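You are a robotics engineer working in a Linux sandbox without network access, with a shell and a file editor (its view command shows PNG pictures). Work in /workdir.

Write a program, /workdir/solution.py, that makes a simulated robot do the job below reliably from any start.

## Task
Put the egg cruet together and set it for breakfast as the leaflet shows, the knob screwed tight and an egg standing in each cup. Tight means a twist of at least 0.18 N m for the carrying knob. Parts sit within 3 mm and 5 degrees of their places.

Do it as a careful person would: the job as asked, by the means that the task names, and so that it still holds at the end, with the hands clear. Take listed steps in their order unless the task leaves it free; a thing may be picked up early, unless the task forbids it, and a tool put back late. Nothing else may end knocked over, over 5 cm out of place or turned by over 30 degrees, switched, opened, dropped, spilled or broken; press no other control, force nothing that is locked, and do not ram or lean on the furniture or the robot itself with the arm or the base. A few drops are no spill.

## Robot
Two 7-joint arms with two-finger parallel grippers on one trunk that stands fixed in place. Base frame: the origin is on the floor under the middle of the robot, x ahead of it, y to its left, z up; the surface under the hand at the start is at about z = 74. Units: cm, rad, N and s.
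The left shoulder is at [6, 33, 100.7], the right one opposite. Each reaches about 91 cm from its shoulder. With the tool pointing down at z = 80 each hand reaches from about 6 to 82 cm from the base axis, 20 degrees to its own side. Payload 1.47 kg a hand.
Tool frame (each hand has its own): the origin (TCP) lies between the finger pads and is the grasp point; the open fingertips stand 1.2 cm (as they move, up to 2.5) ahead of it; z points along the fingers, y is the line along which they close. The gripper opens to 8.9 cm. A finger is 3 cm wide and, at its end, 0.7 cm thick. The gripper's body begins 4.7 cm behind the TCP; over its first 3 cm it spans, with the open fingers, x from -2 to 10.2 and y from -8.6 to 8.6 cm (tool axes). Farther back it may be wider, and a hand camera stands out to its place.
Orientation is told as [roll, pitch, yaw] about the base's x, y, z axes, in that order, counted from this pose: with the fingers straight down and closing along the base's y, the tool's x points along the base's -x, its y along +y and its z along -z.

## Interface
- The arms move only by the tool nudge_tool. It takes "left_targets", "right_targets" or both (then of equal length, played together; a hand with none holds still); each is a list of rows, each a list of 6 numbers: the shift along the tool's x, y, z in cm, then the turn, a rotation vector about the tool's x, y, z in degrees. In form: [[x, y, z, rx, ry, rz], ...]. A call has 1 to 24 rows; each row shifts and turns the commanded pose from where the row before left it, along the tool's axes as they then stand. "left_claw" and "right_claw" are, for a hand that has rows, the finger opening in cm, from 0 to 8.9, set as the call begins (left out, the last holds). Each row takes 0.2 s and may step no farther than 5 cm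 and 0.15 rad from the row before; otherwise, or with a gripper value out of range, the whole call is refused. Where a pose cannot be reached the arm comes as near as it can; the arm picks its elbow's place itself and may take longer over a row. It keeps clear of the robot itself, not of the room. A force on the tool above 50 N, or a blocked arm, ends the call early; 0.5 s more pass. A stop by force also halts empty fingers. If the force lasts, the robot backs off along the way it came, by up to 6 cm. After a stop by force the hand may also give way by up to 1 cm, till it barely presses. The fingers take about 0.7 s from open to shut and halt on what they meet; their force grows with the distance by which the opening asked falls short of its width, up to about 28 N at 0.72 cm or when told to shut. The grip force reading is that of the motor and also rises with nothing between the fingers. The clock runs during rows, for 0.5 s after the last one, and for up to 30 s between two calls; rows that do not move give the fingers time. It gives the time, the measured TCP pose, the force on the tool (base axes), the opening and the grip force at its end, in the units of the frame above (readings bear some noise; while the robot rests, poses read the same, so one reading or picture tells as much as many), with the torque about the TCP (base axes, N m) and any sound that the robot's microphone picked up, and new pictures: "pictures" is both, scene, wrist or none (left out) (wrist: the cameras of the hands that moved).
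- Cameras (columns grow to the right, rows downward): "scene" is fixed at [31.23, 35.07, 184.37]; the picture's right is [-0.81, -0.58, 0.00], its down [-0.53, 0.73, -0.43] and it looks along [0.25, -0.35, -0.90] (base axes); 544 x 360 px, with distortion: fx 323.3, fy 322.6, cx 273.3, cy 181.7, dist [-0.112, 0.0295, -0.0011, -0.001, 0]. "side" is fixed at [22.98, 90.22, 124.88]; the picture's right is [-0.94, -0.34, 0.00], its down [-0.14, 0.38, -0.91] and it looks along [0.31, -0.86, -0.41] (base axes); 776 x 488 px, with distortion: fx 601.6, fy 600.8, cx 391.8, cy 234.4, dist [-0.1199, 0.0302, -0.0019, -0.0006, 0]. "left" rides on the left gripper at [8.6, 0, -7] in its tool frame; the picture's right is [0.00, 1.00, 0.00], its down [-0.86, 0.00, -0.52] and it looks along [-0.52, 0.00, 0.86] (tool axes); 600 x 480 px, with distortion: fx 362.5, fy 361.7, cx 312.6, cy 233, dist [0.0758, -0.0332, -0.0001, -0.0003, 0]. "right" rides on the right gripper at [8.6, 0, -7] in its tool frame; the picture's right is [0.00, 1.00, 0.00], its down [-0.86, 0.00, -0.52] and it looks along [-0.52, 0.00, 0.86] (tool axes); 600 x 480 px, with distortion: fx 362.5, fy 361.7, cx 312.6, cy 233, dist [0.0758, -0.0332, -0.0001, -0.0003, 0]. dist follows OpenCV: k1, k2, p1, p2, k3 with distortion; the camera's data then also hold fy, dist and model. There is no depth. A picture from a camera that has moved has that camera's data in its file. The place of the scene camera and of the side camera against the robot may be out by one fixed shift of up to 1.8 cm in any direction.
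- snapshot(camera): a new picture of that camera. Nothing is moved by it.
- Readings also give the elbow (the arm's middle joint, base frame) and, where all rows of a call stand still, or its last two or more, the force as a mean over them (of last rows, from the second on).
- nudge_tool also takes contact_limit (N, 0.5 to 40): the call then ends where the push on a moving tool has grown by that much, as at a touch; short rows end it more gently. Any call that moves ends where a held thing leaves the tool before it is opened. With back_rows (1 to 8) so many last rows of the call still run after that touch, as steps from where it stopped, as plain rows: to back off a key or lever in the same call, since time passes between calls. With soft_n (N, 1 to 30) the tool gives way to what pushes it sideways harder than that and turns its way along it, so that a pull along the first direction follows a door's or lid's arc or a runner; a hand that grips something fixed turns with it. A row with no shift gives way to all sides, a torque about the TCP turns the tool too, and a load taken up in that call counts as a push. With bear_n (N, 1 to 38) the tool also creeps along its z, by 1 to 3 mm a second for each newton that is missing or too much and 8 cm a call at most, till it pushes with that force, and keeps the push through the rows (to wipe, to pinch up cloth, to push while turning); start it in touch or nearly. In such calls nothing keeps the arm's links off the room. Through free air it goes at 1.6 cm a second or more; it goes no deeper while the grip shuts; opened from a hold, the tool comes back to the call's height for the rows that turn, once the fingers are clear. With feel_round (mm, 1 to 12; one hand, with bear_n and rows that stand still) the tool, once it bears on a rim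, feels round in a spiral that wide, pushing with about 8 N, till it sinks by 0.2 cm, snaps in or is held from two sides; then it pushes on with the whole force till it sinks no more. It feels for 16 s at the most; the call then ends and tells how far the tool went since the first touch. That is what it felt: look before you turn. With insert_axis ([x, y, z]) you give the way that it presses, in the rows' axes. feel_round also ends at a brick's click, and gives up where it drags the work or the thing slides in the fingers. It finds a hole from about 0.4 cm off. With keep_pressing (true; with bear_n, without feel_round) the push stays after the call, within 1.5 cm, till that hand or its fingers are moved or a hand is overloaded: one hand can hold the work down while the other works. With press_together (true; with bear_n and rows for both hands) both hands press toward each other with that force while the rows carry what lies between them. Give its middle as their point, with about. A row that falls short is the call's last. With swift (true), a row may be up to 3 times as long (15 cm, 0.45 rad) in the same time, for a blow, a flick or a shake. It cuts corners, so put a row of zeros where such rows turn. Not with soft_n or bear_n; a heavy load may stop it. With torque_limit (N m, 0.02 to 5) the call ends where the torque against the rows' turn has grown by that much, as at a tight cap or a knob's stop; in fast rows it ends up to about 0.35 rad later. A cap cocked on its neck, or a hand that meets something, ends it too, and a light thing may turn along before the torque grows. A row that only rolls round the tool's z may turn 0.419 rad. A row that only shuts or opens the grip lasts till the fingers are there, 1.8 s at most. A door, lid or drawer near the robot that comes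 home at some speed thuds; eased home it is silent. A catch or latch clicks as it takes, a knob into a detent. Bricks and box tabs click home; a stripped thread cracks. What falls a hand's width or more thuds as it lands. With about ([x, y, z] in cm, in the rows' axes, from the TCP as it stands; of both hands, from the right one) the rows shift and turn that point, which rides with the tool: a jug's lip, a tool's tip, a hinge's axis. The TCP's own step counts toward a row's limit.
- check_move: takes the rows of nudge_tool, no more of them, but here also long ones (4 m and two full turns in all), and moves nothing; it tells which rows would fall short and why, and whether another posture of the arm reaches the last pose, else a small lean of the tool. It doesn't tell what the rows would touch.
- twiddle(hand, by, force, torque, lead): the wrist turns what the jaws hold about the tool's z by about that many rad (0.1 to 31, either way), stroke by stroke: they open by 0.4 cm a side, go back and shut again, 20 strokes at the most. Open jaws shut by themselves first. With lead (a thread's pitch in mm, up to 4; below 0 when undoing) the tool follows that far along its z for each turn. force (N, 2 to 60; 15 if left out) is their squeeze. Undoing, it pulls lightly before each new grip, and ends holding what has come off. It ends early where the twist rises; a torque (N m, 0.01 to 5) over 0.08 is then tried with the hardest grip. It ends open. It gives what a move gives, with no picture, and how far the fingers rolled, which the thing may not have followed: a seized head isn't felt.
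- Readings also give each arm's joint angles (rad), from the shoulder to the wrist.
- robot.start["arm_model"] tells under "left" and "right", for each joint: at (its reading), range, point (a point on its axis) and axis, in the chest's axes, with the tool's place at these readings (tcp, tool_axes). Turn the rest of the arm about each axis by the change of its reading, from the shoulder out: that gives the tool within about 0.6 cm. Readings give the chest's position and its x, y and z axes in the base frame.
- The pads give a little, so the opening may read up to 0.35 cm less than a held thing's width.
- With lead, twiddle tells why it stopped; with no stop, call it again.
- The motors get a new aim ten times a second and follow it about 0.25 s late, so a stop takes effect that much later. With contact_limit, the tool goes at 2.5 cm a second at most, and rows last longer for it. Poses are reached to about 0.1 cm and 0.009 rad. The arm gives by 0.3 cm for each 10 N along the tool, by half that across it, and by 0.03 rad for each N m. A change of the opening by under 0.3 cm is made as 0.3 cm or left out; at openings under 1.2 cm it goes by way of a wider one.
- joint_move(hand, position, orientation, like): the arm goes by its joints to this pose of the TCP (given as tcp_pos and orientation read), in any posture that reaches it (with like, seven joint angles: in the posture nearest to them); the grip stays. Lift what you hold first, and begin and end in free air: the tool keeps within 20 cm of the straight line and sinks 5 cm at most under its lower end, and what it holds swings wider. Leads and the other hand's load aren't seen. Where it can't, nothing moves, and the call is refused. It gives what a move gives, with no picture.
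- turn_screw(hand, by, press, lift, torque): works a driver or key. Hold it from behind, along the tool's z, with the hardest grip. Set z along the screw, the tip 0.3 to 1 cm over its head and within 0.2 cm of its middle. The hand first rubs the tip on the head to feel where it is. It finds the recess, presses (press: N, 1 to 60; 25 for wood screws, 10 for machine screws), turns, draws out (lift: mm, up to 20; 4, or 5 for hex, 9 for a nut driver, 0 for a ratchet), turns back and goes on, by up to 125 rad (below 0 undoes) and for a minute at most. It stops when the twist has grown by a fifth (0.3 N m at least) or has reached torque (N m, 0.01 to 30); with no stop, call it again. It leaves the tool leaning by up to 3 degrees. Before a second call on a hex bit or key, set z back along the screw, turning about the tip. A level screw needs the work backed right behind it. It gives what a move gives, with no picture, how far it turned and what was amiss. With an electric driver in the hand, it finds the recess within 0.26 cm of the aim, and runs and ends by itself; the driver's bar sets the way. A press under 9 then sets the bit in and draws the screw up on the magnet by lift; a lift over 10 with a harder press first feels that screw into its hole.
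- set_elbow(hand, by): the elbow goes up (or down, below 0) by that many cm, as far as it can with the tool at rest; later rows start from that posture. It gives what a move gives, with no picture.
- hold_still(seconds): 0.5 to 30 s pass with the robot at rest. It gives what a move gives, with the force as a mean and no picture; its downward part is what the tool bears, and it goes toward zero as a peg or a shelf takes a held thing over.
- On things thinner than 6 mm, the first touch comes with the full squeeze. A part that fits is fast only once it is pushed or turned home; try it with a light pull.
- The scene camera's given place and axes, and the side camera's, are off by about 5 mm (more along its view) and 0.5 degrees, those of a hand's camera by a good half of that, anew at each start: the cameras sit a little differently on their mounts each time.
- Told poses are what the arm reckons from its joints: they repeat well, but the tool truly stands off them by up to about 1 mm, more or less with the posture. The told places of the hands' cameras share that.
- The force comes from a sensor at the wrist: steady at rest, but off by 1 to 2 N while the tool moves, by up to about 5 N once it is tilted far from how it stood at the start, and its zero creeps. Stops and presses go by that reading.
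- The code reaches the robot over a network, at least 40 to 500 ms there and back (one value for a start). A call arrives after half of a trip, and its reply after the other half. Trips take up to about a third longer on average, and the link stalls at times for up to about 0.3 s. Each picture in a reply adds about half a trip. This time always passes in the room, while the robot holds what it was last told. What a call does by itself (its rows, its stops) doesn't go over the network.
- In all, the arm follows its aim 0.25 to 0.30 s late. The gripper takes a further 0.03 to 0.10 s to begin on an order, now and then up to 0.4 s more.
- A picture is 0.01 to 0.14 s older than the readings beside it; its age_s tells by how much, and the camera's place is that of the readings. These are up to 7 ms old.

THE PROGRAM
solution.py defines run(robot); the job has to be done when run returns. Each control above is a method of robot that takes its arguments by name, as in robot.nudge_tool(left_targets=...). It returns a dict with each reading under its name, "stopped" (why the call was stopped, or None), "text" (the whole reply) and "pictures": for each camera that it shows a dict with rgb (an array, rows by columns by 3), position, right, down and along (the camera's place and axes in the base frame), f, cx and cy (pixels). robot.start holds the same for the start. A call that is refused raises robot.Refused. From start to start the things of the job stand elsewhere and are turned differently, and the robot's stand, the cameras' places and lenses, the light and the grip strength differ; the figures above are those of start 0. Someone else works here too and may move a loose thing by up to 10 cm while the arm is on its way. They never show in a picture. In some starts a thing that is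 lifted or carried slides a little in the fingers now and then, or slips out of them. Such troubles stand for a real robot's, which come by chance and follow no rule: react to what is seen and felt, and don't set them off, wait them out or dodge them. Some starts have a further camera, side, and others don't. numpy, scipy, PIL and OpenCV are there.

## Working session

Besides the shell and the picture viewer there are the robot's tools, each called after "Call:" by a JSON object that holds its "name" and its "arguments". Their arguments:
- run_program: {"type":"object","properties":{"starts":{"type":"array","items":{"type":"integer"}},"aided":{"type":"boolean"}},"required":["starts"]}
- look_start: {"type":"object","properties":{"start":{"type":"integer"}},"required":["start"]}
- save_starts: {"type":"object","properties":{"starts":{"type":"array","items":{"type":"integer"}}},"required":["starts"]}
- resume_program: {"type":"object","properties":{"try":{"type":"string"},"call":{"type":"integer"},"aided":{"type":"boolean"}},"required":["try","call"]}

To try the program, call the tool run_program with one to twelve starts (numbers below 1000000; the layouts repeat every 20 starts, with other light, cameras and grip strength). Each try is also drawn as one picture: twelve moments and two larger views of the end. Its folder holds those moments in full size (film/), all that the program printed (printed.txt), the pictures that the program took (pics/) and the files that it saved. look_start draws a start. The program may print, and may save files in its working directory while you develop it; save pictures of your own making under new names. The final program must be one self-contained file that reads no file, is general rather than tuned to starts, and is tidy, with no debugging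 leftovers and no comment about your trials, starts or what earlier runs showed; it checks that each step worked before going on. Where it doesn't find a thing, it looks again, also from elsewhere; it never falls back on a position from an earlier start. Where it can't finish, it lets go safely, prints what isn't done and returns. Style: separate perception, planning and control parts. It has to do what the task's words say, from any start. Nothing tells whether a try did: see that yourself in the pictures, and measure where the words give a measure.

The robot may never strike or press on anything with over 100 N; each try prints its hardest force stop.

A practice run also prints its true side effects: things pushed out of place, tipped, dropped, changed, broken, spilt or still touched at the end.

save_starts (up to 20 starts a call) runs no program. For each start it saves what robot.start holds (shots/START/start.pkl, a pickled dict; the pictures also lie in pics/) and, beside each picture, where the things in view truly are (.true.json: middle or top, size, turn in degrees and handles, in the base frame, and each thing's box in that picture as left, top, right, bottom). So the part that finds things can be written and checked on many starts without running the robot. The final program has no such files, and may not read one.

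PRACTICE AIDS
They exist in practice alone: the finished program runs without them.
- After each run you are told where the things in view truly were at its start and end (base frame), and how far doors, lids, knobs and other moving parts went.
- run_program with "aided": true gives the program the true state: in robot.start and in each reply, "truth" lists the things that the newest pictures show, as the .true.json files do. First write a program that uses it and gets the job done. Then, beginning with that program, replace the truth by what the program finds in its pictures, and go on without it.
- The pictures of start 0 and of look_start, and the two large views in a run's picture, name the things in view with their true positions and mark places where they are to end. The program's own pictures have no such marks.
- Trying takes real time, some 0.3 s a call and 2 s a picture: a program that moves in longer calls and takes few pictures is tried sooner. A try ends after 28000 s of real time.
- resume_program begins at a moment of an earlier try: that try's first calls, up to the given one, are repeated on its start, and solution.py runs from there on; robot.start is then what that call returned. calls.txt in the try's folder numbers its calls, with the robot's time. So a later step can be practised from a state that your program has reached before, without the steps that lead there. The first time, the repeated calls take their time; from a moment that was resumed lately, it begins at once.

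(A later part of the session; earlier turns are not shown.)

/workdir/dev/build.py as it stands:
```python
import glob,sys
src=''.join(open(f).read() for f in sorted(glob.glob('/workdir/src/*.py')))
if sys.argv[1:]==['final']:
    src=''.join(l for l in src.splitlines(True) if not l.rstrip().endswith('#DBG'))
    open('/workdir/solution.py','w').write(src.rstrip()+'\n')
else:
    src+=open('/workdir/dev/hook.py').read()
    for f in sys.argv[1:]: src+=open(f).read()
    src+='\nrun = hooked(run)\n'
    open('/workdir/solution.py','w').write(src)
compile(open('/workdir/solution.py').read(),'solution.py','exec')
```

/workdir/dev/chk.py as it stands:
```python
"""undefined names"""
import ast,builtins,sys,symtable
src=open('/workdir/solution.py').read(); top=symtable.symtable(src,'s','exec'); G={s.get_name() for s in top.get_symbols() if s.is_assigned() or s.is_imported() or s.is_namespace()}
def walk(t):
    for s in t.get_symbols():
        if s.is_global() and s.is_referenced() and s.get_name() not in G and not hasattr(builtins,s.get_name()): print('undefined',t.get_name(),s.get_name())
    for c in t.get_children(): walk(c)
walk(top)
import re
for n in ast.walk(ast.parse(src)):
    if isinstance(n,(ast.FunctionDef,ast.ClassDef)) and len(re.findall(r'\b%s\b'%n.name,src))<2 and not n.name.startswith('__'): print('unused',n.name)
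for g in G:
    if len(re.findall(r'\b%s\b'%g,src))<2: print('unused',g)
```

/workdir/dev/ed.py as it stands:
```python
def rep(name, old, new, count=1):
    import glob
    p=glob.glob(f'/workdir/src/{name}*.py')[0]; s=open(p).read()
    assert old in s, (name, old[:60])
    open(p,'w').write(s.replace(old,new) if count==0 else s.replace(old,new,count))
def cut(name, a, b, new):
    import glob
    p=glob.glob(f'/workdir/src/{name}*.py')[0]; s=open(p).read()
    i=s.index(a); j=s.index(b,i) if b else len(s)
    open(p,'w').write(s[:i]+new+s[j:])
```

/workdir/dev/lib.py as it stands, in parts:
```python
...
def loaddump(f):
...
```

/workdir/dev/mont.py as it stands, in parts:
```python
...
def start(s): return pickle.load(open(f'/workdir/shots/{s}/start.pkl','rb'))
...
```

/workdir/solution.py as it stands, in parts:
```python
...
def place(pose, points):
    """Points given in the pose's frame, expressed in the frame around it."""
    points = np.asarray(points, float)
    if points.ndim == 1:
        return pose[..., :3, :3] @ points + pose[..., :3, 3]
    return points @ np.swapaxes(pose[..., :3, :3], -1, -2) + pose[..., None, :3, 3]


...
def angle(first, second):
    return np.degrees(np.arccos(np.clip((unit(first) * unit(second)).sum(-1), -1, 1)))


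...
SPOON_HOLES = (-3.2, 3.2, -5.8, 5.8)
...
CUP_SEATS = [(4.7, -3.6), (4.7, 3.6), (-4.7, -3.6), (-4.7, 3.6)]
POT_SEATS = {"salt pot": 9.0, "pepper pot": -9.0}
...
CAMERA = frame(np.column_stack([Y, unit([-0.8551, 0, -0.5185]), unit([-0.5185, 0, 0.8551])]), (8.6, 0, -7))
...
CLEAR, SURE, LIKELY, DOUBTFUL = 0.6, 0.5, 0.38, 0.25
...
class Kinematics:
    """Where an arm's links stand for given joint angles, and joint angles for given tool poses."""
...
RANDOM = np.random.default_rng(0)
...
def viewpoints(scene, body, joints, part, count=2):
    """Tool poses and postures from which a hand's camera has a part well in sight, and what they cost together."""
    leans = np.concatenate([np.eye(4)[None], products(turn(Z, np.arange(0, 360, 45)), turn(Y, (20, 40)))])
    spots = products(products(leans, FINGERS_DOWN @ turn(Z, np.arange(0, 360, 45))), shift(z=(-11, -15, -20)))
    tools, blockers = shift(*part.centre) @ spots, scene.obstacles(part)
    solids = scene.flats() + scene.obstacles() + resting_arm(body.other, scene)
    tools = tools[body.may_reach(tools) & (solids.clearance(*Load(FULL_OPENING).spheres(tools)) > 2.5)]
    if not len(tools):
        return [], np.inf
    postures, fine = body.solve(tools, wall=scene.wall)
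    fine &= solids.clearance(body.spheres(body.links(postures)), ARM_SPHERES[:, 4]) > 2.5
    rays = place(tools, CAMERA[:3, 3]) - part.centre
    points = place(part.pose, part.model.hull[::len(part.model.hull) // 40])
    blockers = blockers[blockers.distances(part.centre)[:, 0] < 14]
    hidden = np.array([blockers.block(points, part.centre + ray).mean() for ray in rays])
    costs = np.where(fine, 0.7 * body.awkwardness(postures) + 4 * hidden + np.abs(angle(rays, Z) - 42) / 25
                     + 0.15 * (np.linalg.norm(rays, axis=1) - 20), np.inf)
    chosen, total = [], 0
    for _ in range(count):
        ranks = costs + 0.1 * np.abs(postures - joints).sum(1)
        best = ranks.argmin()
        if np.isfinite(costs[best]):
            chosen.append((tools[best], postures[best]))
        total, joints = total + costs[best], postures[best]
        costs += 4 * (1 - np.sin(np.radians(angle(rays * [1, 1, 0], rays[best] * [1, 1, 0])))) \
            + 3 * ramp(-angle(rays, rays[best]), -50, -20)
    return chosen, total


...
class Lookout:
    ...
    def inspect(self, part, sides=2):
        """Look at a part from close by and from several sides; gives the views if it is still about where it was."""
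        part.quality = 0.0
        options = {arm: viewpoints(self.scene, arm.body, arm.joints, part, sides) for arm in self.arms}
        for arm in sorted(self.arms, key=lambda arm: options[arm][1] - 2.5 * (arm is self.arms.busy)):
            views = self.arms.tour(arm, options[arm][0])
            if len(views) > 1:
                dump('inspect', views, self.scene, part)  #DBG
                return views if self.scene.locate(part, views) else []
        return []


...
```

```bash
cd /workdir/dev; cat > e60.py <<'E'
from ed import *
rep('46', '''has a part well in sight, and what they cost together."""''', '''has a part well in sight, and what they cost together.

    For a part that has shown badly they are picked partly by chance, so that it is seen from ever new sides.
    """''')
rep('46', '''    chosen, total = [], 0
''', '''    costs += RANDOM.uniform(0, 2, len(costs)) * (part.quality < SURE)
    chosen, total = [], 0
''')
rep('54', '''        part.quality = 0.0
        options = {arm: viewpoints(self.scene, arm.body, arm.joints, part, sides) for arm in self.arms}
''', '''        options = {arm: viewpoints(self.scene, arm.body, arm.joints, part, sides) for arm in self.arms}
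        part.quality = 0.0
''')
E
python e60.py; cat > t92.py <<'E'
from lib import *
st=start(19); bodies=[Kinematics(st,h) for h in ('left','right')]; bodies[0].other,bodies[1].other=bodies[::-1]
views,sc,part,d=loaddump('../runs/033_start139/d103_inspect.pkl'); q=np.array(st['left_joint angles'])
for qual in (1,0,0,0,0,0,0):
    part.quality=qual; ch,tot=viewpoints(sc,bodies[0],q,part)
    rays=[place(t,CAMERA[:3,3])-part.centre for t,_ in ch]
    print(qual,'%.1f'%tot,[(round(np.degrees(np.arctan2(r[1],r[0]))),round(float(angle(r,Z))),round(np.linalg.norm(r))) for r in rays])
E
python t92.py; python build.py final; awk 'length>120' ../solution.py; python chk.py; diff ../bak/solution_032.py ../solution.py; cp -r ../src ../bak/src_c11b; cp ../solution.py ../bak/solution_034.py
```

```text
1 0.4 [(-153, 42, 20), (108, 42, 20)]
0 1.7 [(-108, 42, 20), (126, 32, 20)]
0 1.5 [(-108, 42, 20), (153, 42, 20)]
0 1.8 [(-108, 42, 20), (153, 42, 20)]
0 1.8 [(-153, 42, 20), (110, 38, 24)]
0 1.2 [(-153, 42, 20), (108, 42, 20)]
0 1.5 [(108, 42, 20), (-162, 42, 20)]
650c650,653
<         """For each pixel, the offset along its normal to the likeliest edge, and how surely it is one."""
---
>         """For each pixel, the offset along its normal to the likeliest edge, and how surely it is one.
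> 
>         In the dark, less contrast will do.
>         """
666c669,670
<         return found, middle ** 2 / (middle ** 2 + 6) * ramp(agreement, 0.3, 0.85) * (merit.max(1) > 0)
---
>         faint = 6 * np.clip(profile[rows, best + 2].mean(1) / 100, 0.3, 1)
>         return found, middle ** 2 / (middle ** 2 + faint) * ramp(agreement, 0.3, 0.85) * (merit.max(1) > 0)
714c718
<     """A pose with the share of its outline that lies on edges and of its paint that is right.
---
>     """A pose with the share of its outline that lies on edges and of its paint that is right, and how likely it is.
721a726
>     odds: float = 1.0
725c730
<         return self.outline * (0.3 + 0.7 * self.paint) * min(1.0, 0.5 + self.sight)
---
>         return self.outline * (0.3 + 0.7 * self.paint) * min(1.0, 0.5 + self.sight) * self.odds
865c870
<     """A loose thing, with how well it fitted the views that last showed it and, for a pot, its tones from close by."""
---
>     """A loose thing, with how well it showed when last looked for and, for a pot, its tones from close by."""
882a888,890
>     def same_as(self, other):
>         return other.model is self.model and np.linalg.norm(other.centre - self.centre) < 2
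> 
885c893
< SURE, LIKELY, DOUBTFUL = 0.5, 0.38, 0.25
---
> CLEAR, SURE, LIKELY, DOUBTFUL = 0.6, 0.5, 0.38, 0.25
886a895
> GREY = (POT, KNOB)  # stray edges pass for these most easily, above all for one that is tilted only a little
1058c1067,1068
<         return found
---
>         teetering = not seat and 45 < abs(angle(found.pose[:3, 2], Z) - 90) < 78
>         return replace(found, odds=0.8) if teetering and model in GREY else found
1111c1121
<         """Whether the views show a part just where it is taken to be."""
---
>         """Whether the views show a part just where it is taken to be; they can't overrule a look that missed it."""
1114c1124,1125
<         return found.quality > LIKELY and (part.model.deviation(found.pose, part.pose) < limits).all()
---
>         deviation = part.model.deviation(found.pose, part.pose)
>         return min(found.quality, part.quality) > LIKELY and (deviation < limits).all()
1152,1153c1163,1164
<     def find_parts(self, views):
<         """Take up the missing parts that show clearly; gives the doubtful sightings of the rest, the best first."""
---
>     def find_parts(self, views, refuted):
>         """Take up the missing parts that show well and aren't among the refuted; gives all sightings, best first."""
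1158,1159c1169,1170
<                 self.adopt(sightings, SURE)
<         return sorted((part for part in sightings if self.missing(part.model)), key=lambda part: -part.quality)
---
>                 self.adopt([part for part in sightings if not any(map(part.same_as, refuted))], SURE)
>         return sorted(sightings, key=lambda part: -part.quality)
1780c1791,1794
<     """Tool poses and postures from which a hand's camera has a part well in sight, and what they cost together."""
---
>     """Tool poses and postures from which a hand's camera has a part well in sight, and what they cost together.
> 
>     For a part that has shown badly they are picked partly by chance, so that it is seen from ever new sides.
>     """
1795a1810
>     costs += RANDOM.uniform(0, 2, len(costs)) * (part.quality < SURE)
2051c2066
<         self.find_parts(views)
---
>         self.find_parts(views, [])
2053,2059c2068,2092
<     def find_parts(self, views):
<         """Find the missing parts in the views, and go close to what is doubtful."""
<         scene, examined, sightings = self.scene, [], []
<         for part in scene.find_parts(views):
<             alike = [other for other in examined if other.model is part.model]
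<             if scene.missing(part.model) and scene.plausible(part.model, part.pose) and len(alike) < 5 \
<                     and all(np.linalg.norm(part.centre - other.centre) > 2 for other in alike):
---
>     def find_parts(self, views, refuted):
>         """Find the missing parts in the views; what isn't clear in them has to stand a close look."""
>         scene, known = self.scene, list(self.scene.parts)
>         sightings = scene.find_parts(views, refuted)
>         weak = self.weed_out([part for part in scene.parts if part not in known and part.quality < CLEAR], SURE)
>         if weak:
>             self.find_parts(views, refuted + weak)
>         else:
>             for model in filter(scene.missing, STOCK):
>                 self.examine([part for part in sightings if part.model is model], scene.missing(model) + 4)
> 
>     def weed_out(self, parts, least):
>         """Forget those of the parts that don't show well enough from close by, and give them."""
>         for part in parts:
>             self.inspect(part)
>         gone = [part for part in parts if part.quality <= least]
>         self.scene.parts = [part for part in self.scene.parts if part not in gone]
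>         return gone
> 
>     def examine(self, sightings, most):
>         """Go close to at most so many doubtful sightings of one kind, and take up the best."""
>         scene, examined = self.scene, []
>         for part in sightings:
>             if scene.missing(part.model) and scene.plausible(part.model, part.pose) and len(examined) < most \
>                     and not any(map(part.same_as, examined)):
2061,2064c2094,2096
<                 if self.inspect(part):
<                     sightings.append(part)
<                     scene.adopt(sightings, SURE)
<         scene.adopt(sightings, LIKELY)
---
>                 self.inspect(part)
>                 scene.adopt(examined, SURE)
>         scene.adopt(examined, LIKELY)
2073,2075c2105
<         gone = [part for part in doubtful if not self.inspect(part)]
<         scene.parts = [part for part in scene.parts if part not in gone]
<         self.find_parts(views)
---
>         self.find_parts(views, self.weed_out(doubtful, LIKELY))
2089a2120
>         part.quality = 0.0
```

Call:
{"name": "run_program", "arguments": {"starts": [143,124,125,147,151,159]}}

```text
start 143: the program ran to its end; ended at 1625 s after 730 calls; force stops 0; side effects: none; picture: runs/034_start143/film.png
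truly, at the start (base frame, cm): wooden column middle [46.5, 25.0, 76.4], turned 48.0 degrees; spoon bar middle [78.5, 43.9, 74.5], turned -89.0 degrees; egg cup middle [63.2, 45.4, 77.1], turned -67.0 degrees; boiled egg middle [49.4, -29.9, 76.8], turned 75.0 degrees; egg cup middle [62.9, 21.7, 77.1], turned 28.0 degrees; boiled egg middle [48.1, -18.6, 76.2], turned 109.0 degrees; egg cup middle [73.6, 32.8, 77.1], turned -31.0 degrees; boiled egg middle [60.6, -33.1, 77.7], turned -42.0 degrees; egg cup middle [75.5, 15.0, 76.0], turned 169.0 degrees; boiled egg middle [53.2, -39.3, 77.7], turned -58.0 degrees; egg spoon middle [73.9, -15.5, 80.7], turned -90.0 degrees; egg spoon middle [73.9, -20.0, 80.7], turned -90.0 degrees; egg spoon middle [73.9, -24.5, 80.7], turned -90.0 degrees; egg spoon middle [73.9, -29.0, 80.7], turned -90.0 degrees; salt pot middle [77.5, -29.6, 77.7], turned 95.0 degrees; pepper pot middle [69.0, -23.8, 77.7], turned 31.0 degrees
truly, at the end (base frame, cm): wooden column middle [63.4, 2.6, 78.1], turned 56.0 degrees; spoon bar middle [63.4, 2.6, 81.1], turned -90.0 degrees; egg cup middle [68.1, 6.1, 77.1], turned -85.0 degrees; boiled egg middle [58.7, -1.1, 79.7], turned 87.0 degrees; egg cup middle [68.0, -1.1, 77.1], turned -161.0 degrees; boiled egg middle [58.7, 6.1, 79.7], turned 48.0 degrees; egg cup middle [58.7, -1.1, 77.1], turned 68.0 degrees; boiled egg middle [68.0, -1.1, 79.7], turned 129.0 degrees; egg cup middle [58.7, 6.1, 77.1], turned -53.0 degrees; boiled egg middle [68.2, 6.0, 79.7], turned -56.0 degrees; egg spoon middle [63.3, 8.3, 80.7], turned -90.0 degrees; egg spoon middle [63.3, -3.4, 80.7], turned -90.0 degrees; egg spoon middle [63.3, 5.8, 80.7], turned -90.0 degrees; egg spoon middle [63.4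, -0.5, 80.7], turned -89.0 degrees; salt pot middle [63.4, 11.6, 77.7], turned 176.0 degrees; pepper pot middle [63.4, -6.5, 77.7], turned -64.0 degrees
the cruet is put together and set

start 124: the program ran to its end; ended at 2102 s after 899 calls; force stops 0; side effects: none; picture: runs/034_start124/film.png
truly, at the start (base frame, cm): wooden column middle [46.9, 24.1, 76.4], turned -103.0 degrees; spoon bar middle [73.6, 42.0, 75.4], turned 87.0 degrees; egg cup middle [59.2, 41.7, 77.1], turned -88.0 degrees; boiled egg middle [48.7, -24.1, 76.8], turned 27.0 degrees; egg cup middle [65.4, 26.6, 77.1], turned 19.0 degrees; boiled egg middle [50.5, -35.1, 76.8], turned -169.0 degrees; egg cup middle [67.7, 42.0, 77.1], turned -88.0 degrees; boiled egg middle [60.6, -14.0, 77.7], turned -157.0 degrees; egg cup middle [67.9, 33.5, 77.1], turned -88.0 degrees; boiled egg middle [69.1, -25.5, 77.7], turned 171.0 degrees; egg spoon middle [73.9, -15.5, 80.7], turned -90.0 degrees; egg spoon middle [73.9, -20.0, 80.7], turned -90.0 degrees; egg spoon middle [73.9, -24.5, 80.7], turned -90.0 degrees; egg spoon middle [73.9, -29.0, 80.7], turned -90.0 degrees; salt pot middle [58.9, -38.6, 77.7], turned 136.0 degrees; pepper pot middle [81.8, -31.1, 75.4], turned 89.0 degrees
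truly, at the end (base frame, cm): wooden column middle [63.4, 2.6, 78.1], turned -90.0 degrees; spoon bar middle [63.4, 2.5, 81.1], turned -91.0 degrees; egg cup middle [68.0, -1.0, 77.1], turned 62.0 degrees; boiled egg middle [58.8, 6.2, 79.7], turned 16.0 degrees; egg cup middle [58.7, -1.0, 77.1], turned 168.0 degrees; boiled egg middle [68.0, 6.2, 79.7], turned 24.0 degrees; egg cup middle [68.0, 6.2, 77.1], turned 96.0 degrees; boiled egg middle [68.0, -1.0, 79.7], turned -13.0 degrees; egg cup middle [58.8, 6.1, 77.1], turned -103.0 degrees; boiled egg middle [58.8, -1.0, 79.7], turned 162.0 degrees; egg spoon middle [63.4, 8.5, 80.7], turned -90.0 degrees; egg spoon middle [63.2, -3.2, 80.7], turned -91.0 degrees; egg spoon middle [63.4, 5.6, 80.7], turned -91.0 degrees; egg spoon middle [63.4, -0.5, 80.7], turned -91.0 degrees; salt pot middle [63.5, 11.6, 77.7], turned -122.0 degrees; pepper pot middle [63.4, -6.4, 77.7], turned 147.0 degrees
setback: the pot slipped out of the fingers
setback: the spoon slipped out of the fingers
the cruet is put together and set

start 125: the program ran to its end; ended at 1478 s after 715 calls; force stops 0; side effects: none; picture: runs/034_start125/film.png
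truly, at the start (base frame, cm): wooden column middle [50.1, 18.6, 77.3], turned 78.0 degrees; spoon bar middle [72.0, 34.4, 75.4], turned -47.0 degrees; egg cup middle [53.9, 43.9, 76.0], turned -38.0 degrees; boiled egg middle [44.2, -18.2, 76.8], turned 63.0 degrees; egg cup middle [57.4, 16.3, 77.1], turned 101.0 degrees; boiled egg middle [51.7, -33.8, 77.7], turned 2.0 degrees; egg cup middle [61.0, 34.7, 77.1], turned -94.0 degrees; boiled egg middle [72.8, -32.6, 77.7], turned 92.0 degrees; egg cup middle [58.1, 24.0, 77.1], turned 165.0 degrees; boiled egg middle [60.2, -37.1, 77.7], turned -73.0 degrees; egg spoon middle [68.9, -20.5, 80.7], turned -90.0 degrees; egg spoon middle [68.9, -25.0, 80.7], turned -90.0 degrees; egg spoon middle [68.9, -29.5, 80.7], turned -90.0 degrees; egg spoon middle [68.9, -34.0, 80.7], turned -90.0 degrees; salt pot middle [50.3, -43.5, 77.7], turned 162.0 degrees; pepper pot middle [55.6, -18.2, 77.7], turned 164.0 degrees
truly, at the end (base frame, cm): wooden column middle [58.4, -2.4, 78.1], turned 103.0 degrees; spoon bar middle [58.4, -2.5, 81.1], turned -90.0 degrees; egg cup middle [53.8, 1.1, 77.1], turned -165.0 degrees; boiled egg middle [53.6, -6.1, 79.7], turned 43.0 degrees; egg cup middle [63.2, -6.1, 77.1], turned -83.0 degrees; boiled egg middle [63.2, 1.2, 79.7], turned 16.0 degrees; egg cup middle [53.6, -6.1, 77.1], turned 89.0 degrees; boiled egg middle [53.8, 1.1, 79.7], turned 93.0 degrees; egg cup middle [63.2, 1.2, 77.1], turned -176.0 degrees; boiled egg middle [63.2, -6.1, 79.7], turned -60.0 degrees; egg spoon middle [58.3, -5.7, 80.7], turned -91.0 degrees; egg spoon middle [58.3, 0.6, 80.7], turned -90.0 degrees; egg spoon middle [58.4, -8.4, 80.7], turned -91.0 degrees; egg spoon middle [58.4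, 3.2, 80.7], turned 90.0 degrees; salt pot middle [58.4, 6.6, 77.7], turned -98.0 degrees; pepper pot middle [58.4, -11.5, 77.7], turned 54.0 degrees
setback: the fingers didn't close on the cup as they should
the cruet is put together and set

start 147: the program ran to its end; ended at 1797 s after 836 calls; force stops 0; side effects: none; picture: runs/034_start147/film.png
truly, at the start (base frame, cm): wooden column middle [36.1, 45.0, 76.4], turned -118.0 degrees; spoon bar middle [71.6, 45.4, 75.4], turned -85.0 degrees; egg cup middle [63.1, 46.2, 77.1], turned -172.0 degrees; boiled egg middle [48.4, -18.3, 77.7], turned -128.0 degrees; egg cup middle [58.7, 36.3, 77.1], turned 28.0 degrees; boiled egg middle [42.9, -9.8, 76.8], turned 150.0 degrees; egg cup middle [61.3, 28.8, 77.1], turned 13.0 degrees; boiled egg middle [56.7, -9.9, 77.7], turned -59.0 degrees; egg cup middle [72.3, 32.5, 77.1], turned 3.0 degrees; boiled egg middle [77.6, -31.2, 76.2], turned -49.0 degrees; egg spoon middle [68.9, -10.5, 80.7], turned -90.0 degrees; egg spoon middle [68.9, -15.0, 80.7], turned -90.0 degrees; egg spoon middle [68.9, -19.5, 80.7], turned -90.0 degrees; egg spoon middle [68.9, -24.0, 80.7], turned -90.0 degrees; salt pot middle [56.8, -20.9, 77.7], turned -165.0 degrees; pepper pot middle [72.8, -9.9, 77.7], turned 70.0 degrees
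truly, at the end (base frame, cm): wooden column middle [58.3, 7.5, 78.1], turned -135.0 degrees; spoon bar middle [58.4, 7.6, 81.1], turned 90.0 degrees; egg cup middle [63.2, 11.2, 77.1], turned 171.0 degrees; boiled egg middle [53.8, 4.0, 79.7], turned -137.0 degrees; egg cup middle [63.2, 4.1, 77.1], turned 15.0 degrees; boiled egg middle [63.1, 11.2, 79.7], turned -160.0 degrees; egg cup middle [53.8, 4.0, 77.1], turned -153.0 degrees; boiled egg middle [63.3, 4.0, 79.7], turned -42.0 degrees; egg cup middle [53.8, 11.2, 77.1], turned -16.0 degrees; boiled egg middle [53.8, 11.1, 79.7], turned -19.0 degrees; egg spoon middle [58.2, 13.5, 80.7], turned -90.0 degrees; egg spoon middle [58.3, 4.4, 80.7], turned -89.0 degrees; egg spoon middle [58.3, 10.8, 80.7], turned 91.0 degrees; egg spoon middle [58.4, 1.9, 80.7], turned -90.0 degrees; salt pot middle [58.3, 16.5, 77.7], turned 153.0 degrees; pepper pot middle [58.4, -1.5, 77.7], turned -44.0 degrees
setback: the fingers met something on the way to the cup
the cruet is put together and set

start 151: the program ran to its end; ended at 1813 s after 841 calls; force stops 0; side effects: none; picture: runs/034_start151/film.png
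truly, at the start (base frame, cm): wooden column middle [32.0, 32.5, 76.4], turned -71.0 degrees; spoon bar middle [71.6, 50.5, 75.3], turned 69.0 degrees; egg cup middle [57.0, 40.6, 77.1], turned 64.0 degrees; boiled egg middle [44.4, -24.2, 76.3], turned -73.0 degrees; egg cup middle [52.6, 32.6, 77.1], turned -174.0 degrees; boiled egg middle [44.8, -13.7, 76.8], turned 39.0 degrees; egg cup middle [62.2, 54.1, 76.1], turned 11.0 degrees; boiled egg middle [61.5, -7.7, 77.7], turned 11.0 degrees; egg cup middle [64.8, 35.1, 77.1], turned 151.0 degrees; boiled egg middle [65.7, -29.3, 77.7], turned 2.0 degrees; egg spoon middle [68.9, -10.5, 80.7], turned -90.0 degrees; egg spoon middle [68.9, -15.0, 80.7], turned -90.0 degrees; egg spoon middle [68.9, -19.5, 80.7], turned -90.0 degrees; egg spoon middle [68.9, -24.0, 80.7], turned -90.0 degrees; salt pot middle [76.1, -13.1, 76.7], turned -111.0 degrees; pepper pot middle [75.9, -8.3, 76.6], turned -175.0 degrees
truly, at the end (base frame, cm): wooden column middle [58.5, 7.5, 78.1], turned -157.0 degrees; spoon bar middle [58.4, 7.5, 81.1], turned -90.0 degrees; egg cup middle [53.7, 4.0, 77.1], turned -116.0 degrees; boiled egg middle [53.7, 11.1, 79.7], turned 122.0 degrees; egg cup middle [63.2, 4.0, 77.1], turned -178.0 degrees; boiled egg middle [63.0, 11.1, 79.7], turned -17.0 degrees; egg cup middle [53.7, 11.1, 77.1], turned -64.0 degrees; boiled egg middle [63.2, 4.0, 79.7], turned -12.0 degrees; egg cup middle [63.1, 11.1, 77.1], turned 148.0 degrees; boiled egg middle [53.7, 4.0, 79.7], turned -1.0 degrees; egg spoon middle [58.6, 13.3, 80.7], turned -94.0 degrees; egg spoon middle [58.5, 4.3, 80.7], turned -89.0 degrees; egg spoon middle [58.5, 10.7, 80.7], turned 91.0 degrees; egg spoon middle [58.5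, 1.9, 80.7], turned -90.0 degrees; salt pot middle [58.4, 16.6, 77.7], turned 134.0 degrees; pepper pot middle [58.3, -1.4, 77.7], turned 101.0 degrees
setback: the pot slipped out of the fingers
the cruet is put together and set

start 159: the program ran to its end; ended at 1848 s after 822 calls; force stops 0; side effects: none; picture: runs/034_start159/film.png
truly, at the start (base frame, cm): wooden column middle [47.8, 23.2, 76.4], turned 129.0 degrees; spoon bar middle [77.7, 32.7, 75.4], turned 116.0 degrees; egg cup middle [66.3, 31.6, 77.1], turned 37.0 degrees; boiled egg middle [51.2, -12.1, 76.8], turned -6.0 degrees; egg cup middle [60.3, 20.9, 77.1], turned -98.0 degrees; boiled egg middle [47.6, -21.1, 76.8], turned -60.0 degrees; egg cup middle [57.8, 49.2, 76.0], turned 143.0 degrees; boiled egg middle [65.6, -15.6, 77.9], turned -91.0 degrees; egg cup middle [67.9, 18.8, 77.1], turned 92.0 degrees; boiled egg middle [68.3, -27.1, 77.7], turned 164.0 degrees; egg spoon middle [74.2, -14.3, 80.7], turned -91.0 degrees; egg spoon middle [74.1, -18.8, 80.7], turned -91.0 degrees; egg spoon middle [74.0, -23.3, 80.7], turned -91.0 degrees; egg spoon middle [73.8, -27.8, 80.7], turned -91.0 degrees; salt pot middle [81.9, -30.4, 75.4], turned -92.0 degrees; pepper pot middle [60.4, -35.2, 77.7], turned 158.0 degrees
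truly, at the end (base frame, cm): wooden column middle [63.3, 2.5, 78.1], turned 136.0 degrees; spoon bar middle [63.3, 2.5, 81.1], turned 90.0 degrees; egg cup middle [58.7, -1.1, 77.1], turned 54.0 degrees; boiled egg middle [68.1, 6.2, 79.7], turned 37.0 degrees; egg cup middle [67.9, -1.1, 77.1], turned 76.0 degrees; boiled egg middle [67.9, -1.1, 79.7], turned 86.0 degrees; egg cup middle [58.6, 6.2, 77.1], turned 1.0 degrees; boiled egg middle [58.7, -1.1, 79.7], turned -136.0 degrees; egg cup middle [68.1, 6.2, 77.1], turned 111.0 degrees; boiled egg middle [58.7, 6.2, 79.7], turned 157.0 degrees; egg spoon middle [63.3, 8.4, 80.7], turned -92.0 degrees; egg spoon middle [63.3, -3.3, 80.7], turned -90.0 degrees; egg spoon middle [63.3, 5.6, 80.7], turned -91.0 degrees; egg spoon middle [63.3, -0.8, 80.7], turned -89.0 degrees; salt pot middle [63.3, 11.5, 77.7], turned 134.0 degrees; pepper pot middle [63.3, -6.5, 77.7], turned 74.0 degrees
setback: the fingers didn't close on the cup as they should
the cruet is put together and set
```

```bash
cd /workdir; cmp solution.py bak/solution_034.py && echo same; cat dev/endv.py; python dev/endv.py 034; python - <<'E'
import numpy as np
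exec(open('/workdir/bak/solution_034.py').read())
print(CUP_SEATS,POT_SEATS,SPOON_HOLES)
E
```

```text
same
"""last wrist pictures of the cruet for each start of a run: endv.py RUN"""
import sys,glob,cv2,numpy as np
rows=[]
for d in sorted(glob.glob(f'/workdir/runs/{sys.argv[1]}_start*')):
    fs=sorted(glob.glob(d+'/pics/*.png'),key=lambda f:int(f.split('/')[-1].split('_')[0]))
    for f in (fs[-7],fs[-3]):
        im=cv2.imread(f)[40:400,80:540]; im=np.clip(im*(215/np.percentile(im,98)),0,255).astype(np.uint8); im=cv2.resize(im,(368,288))
        cv2.putText(im,d.split('start')[-1],(4,20),0,0.7,(0,255,255),2); rows.append(im)
while len(rows)%4: rows.append(0*rows[0])
cv2.imwrite('/workdir/tmp/a.png',np.vstack([np.hstack(rows[i:i+4]) for i in range(0,len(rows),4)]))
[(4.7, -3.6), (4.7, 3.6), (-4.7, -3.6), (-4.7, 3.6)] {'salt pot': 9.0, 'pepper pot': -9.0} (-3.2, 3.2, -5.8, 5.8)
```

View /workdir/tmp/a.png

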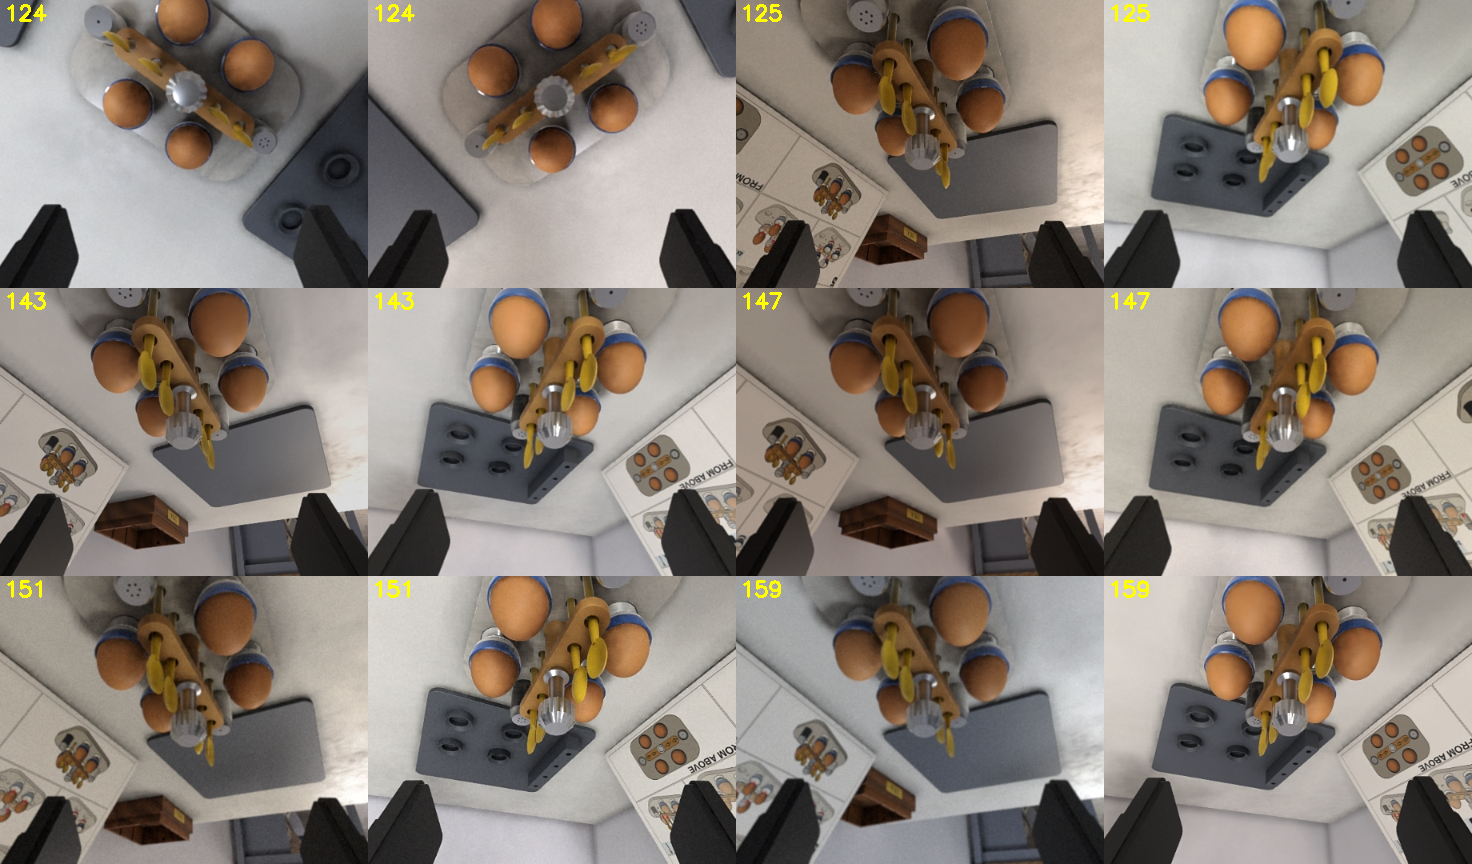

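```bash
cd /workdir; cmp solution.py bak/solution_034.py && echo same; wc -l solution.py; ls
```

```text
same
2498 solution.py
bak
dev
pics
runs
shots
solution.py
src
start0
tmp
```

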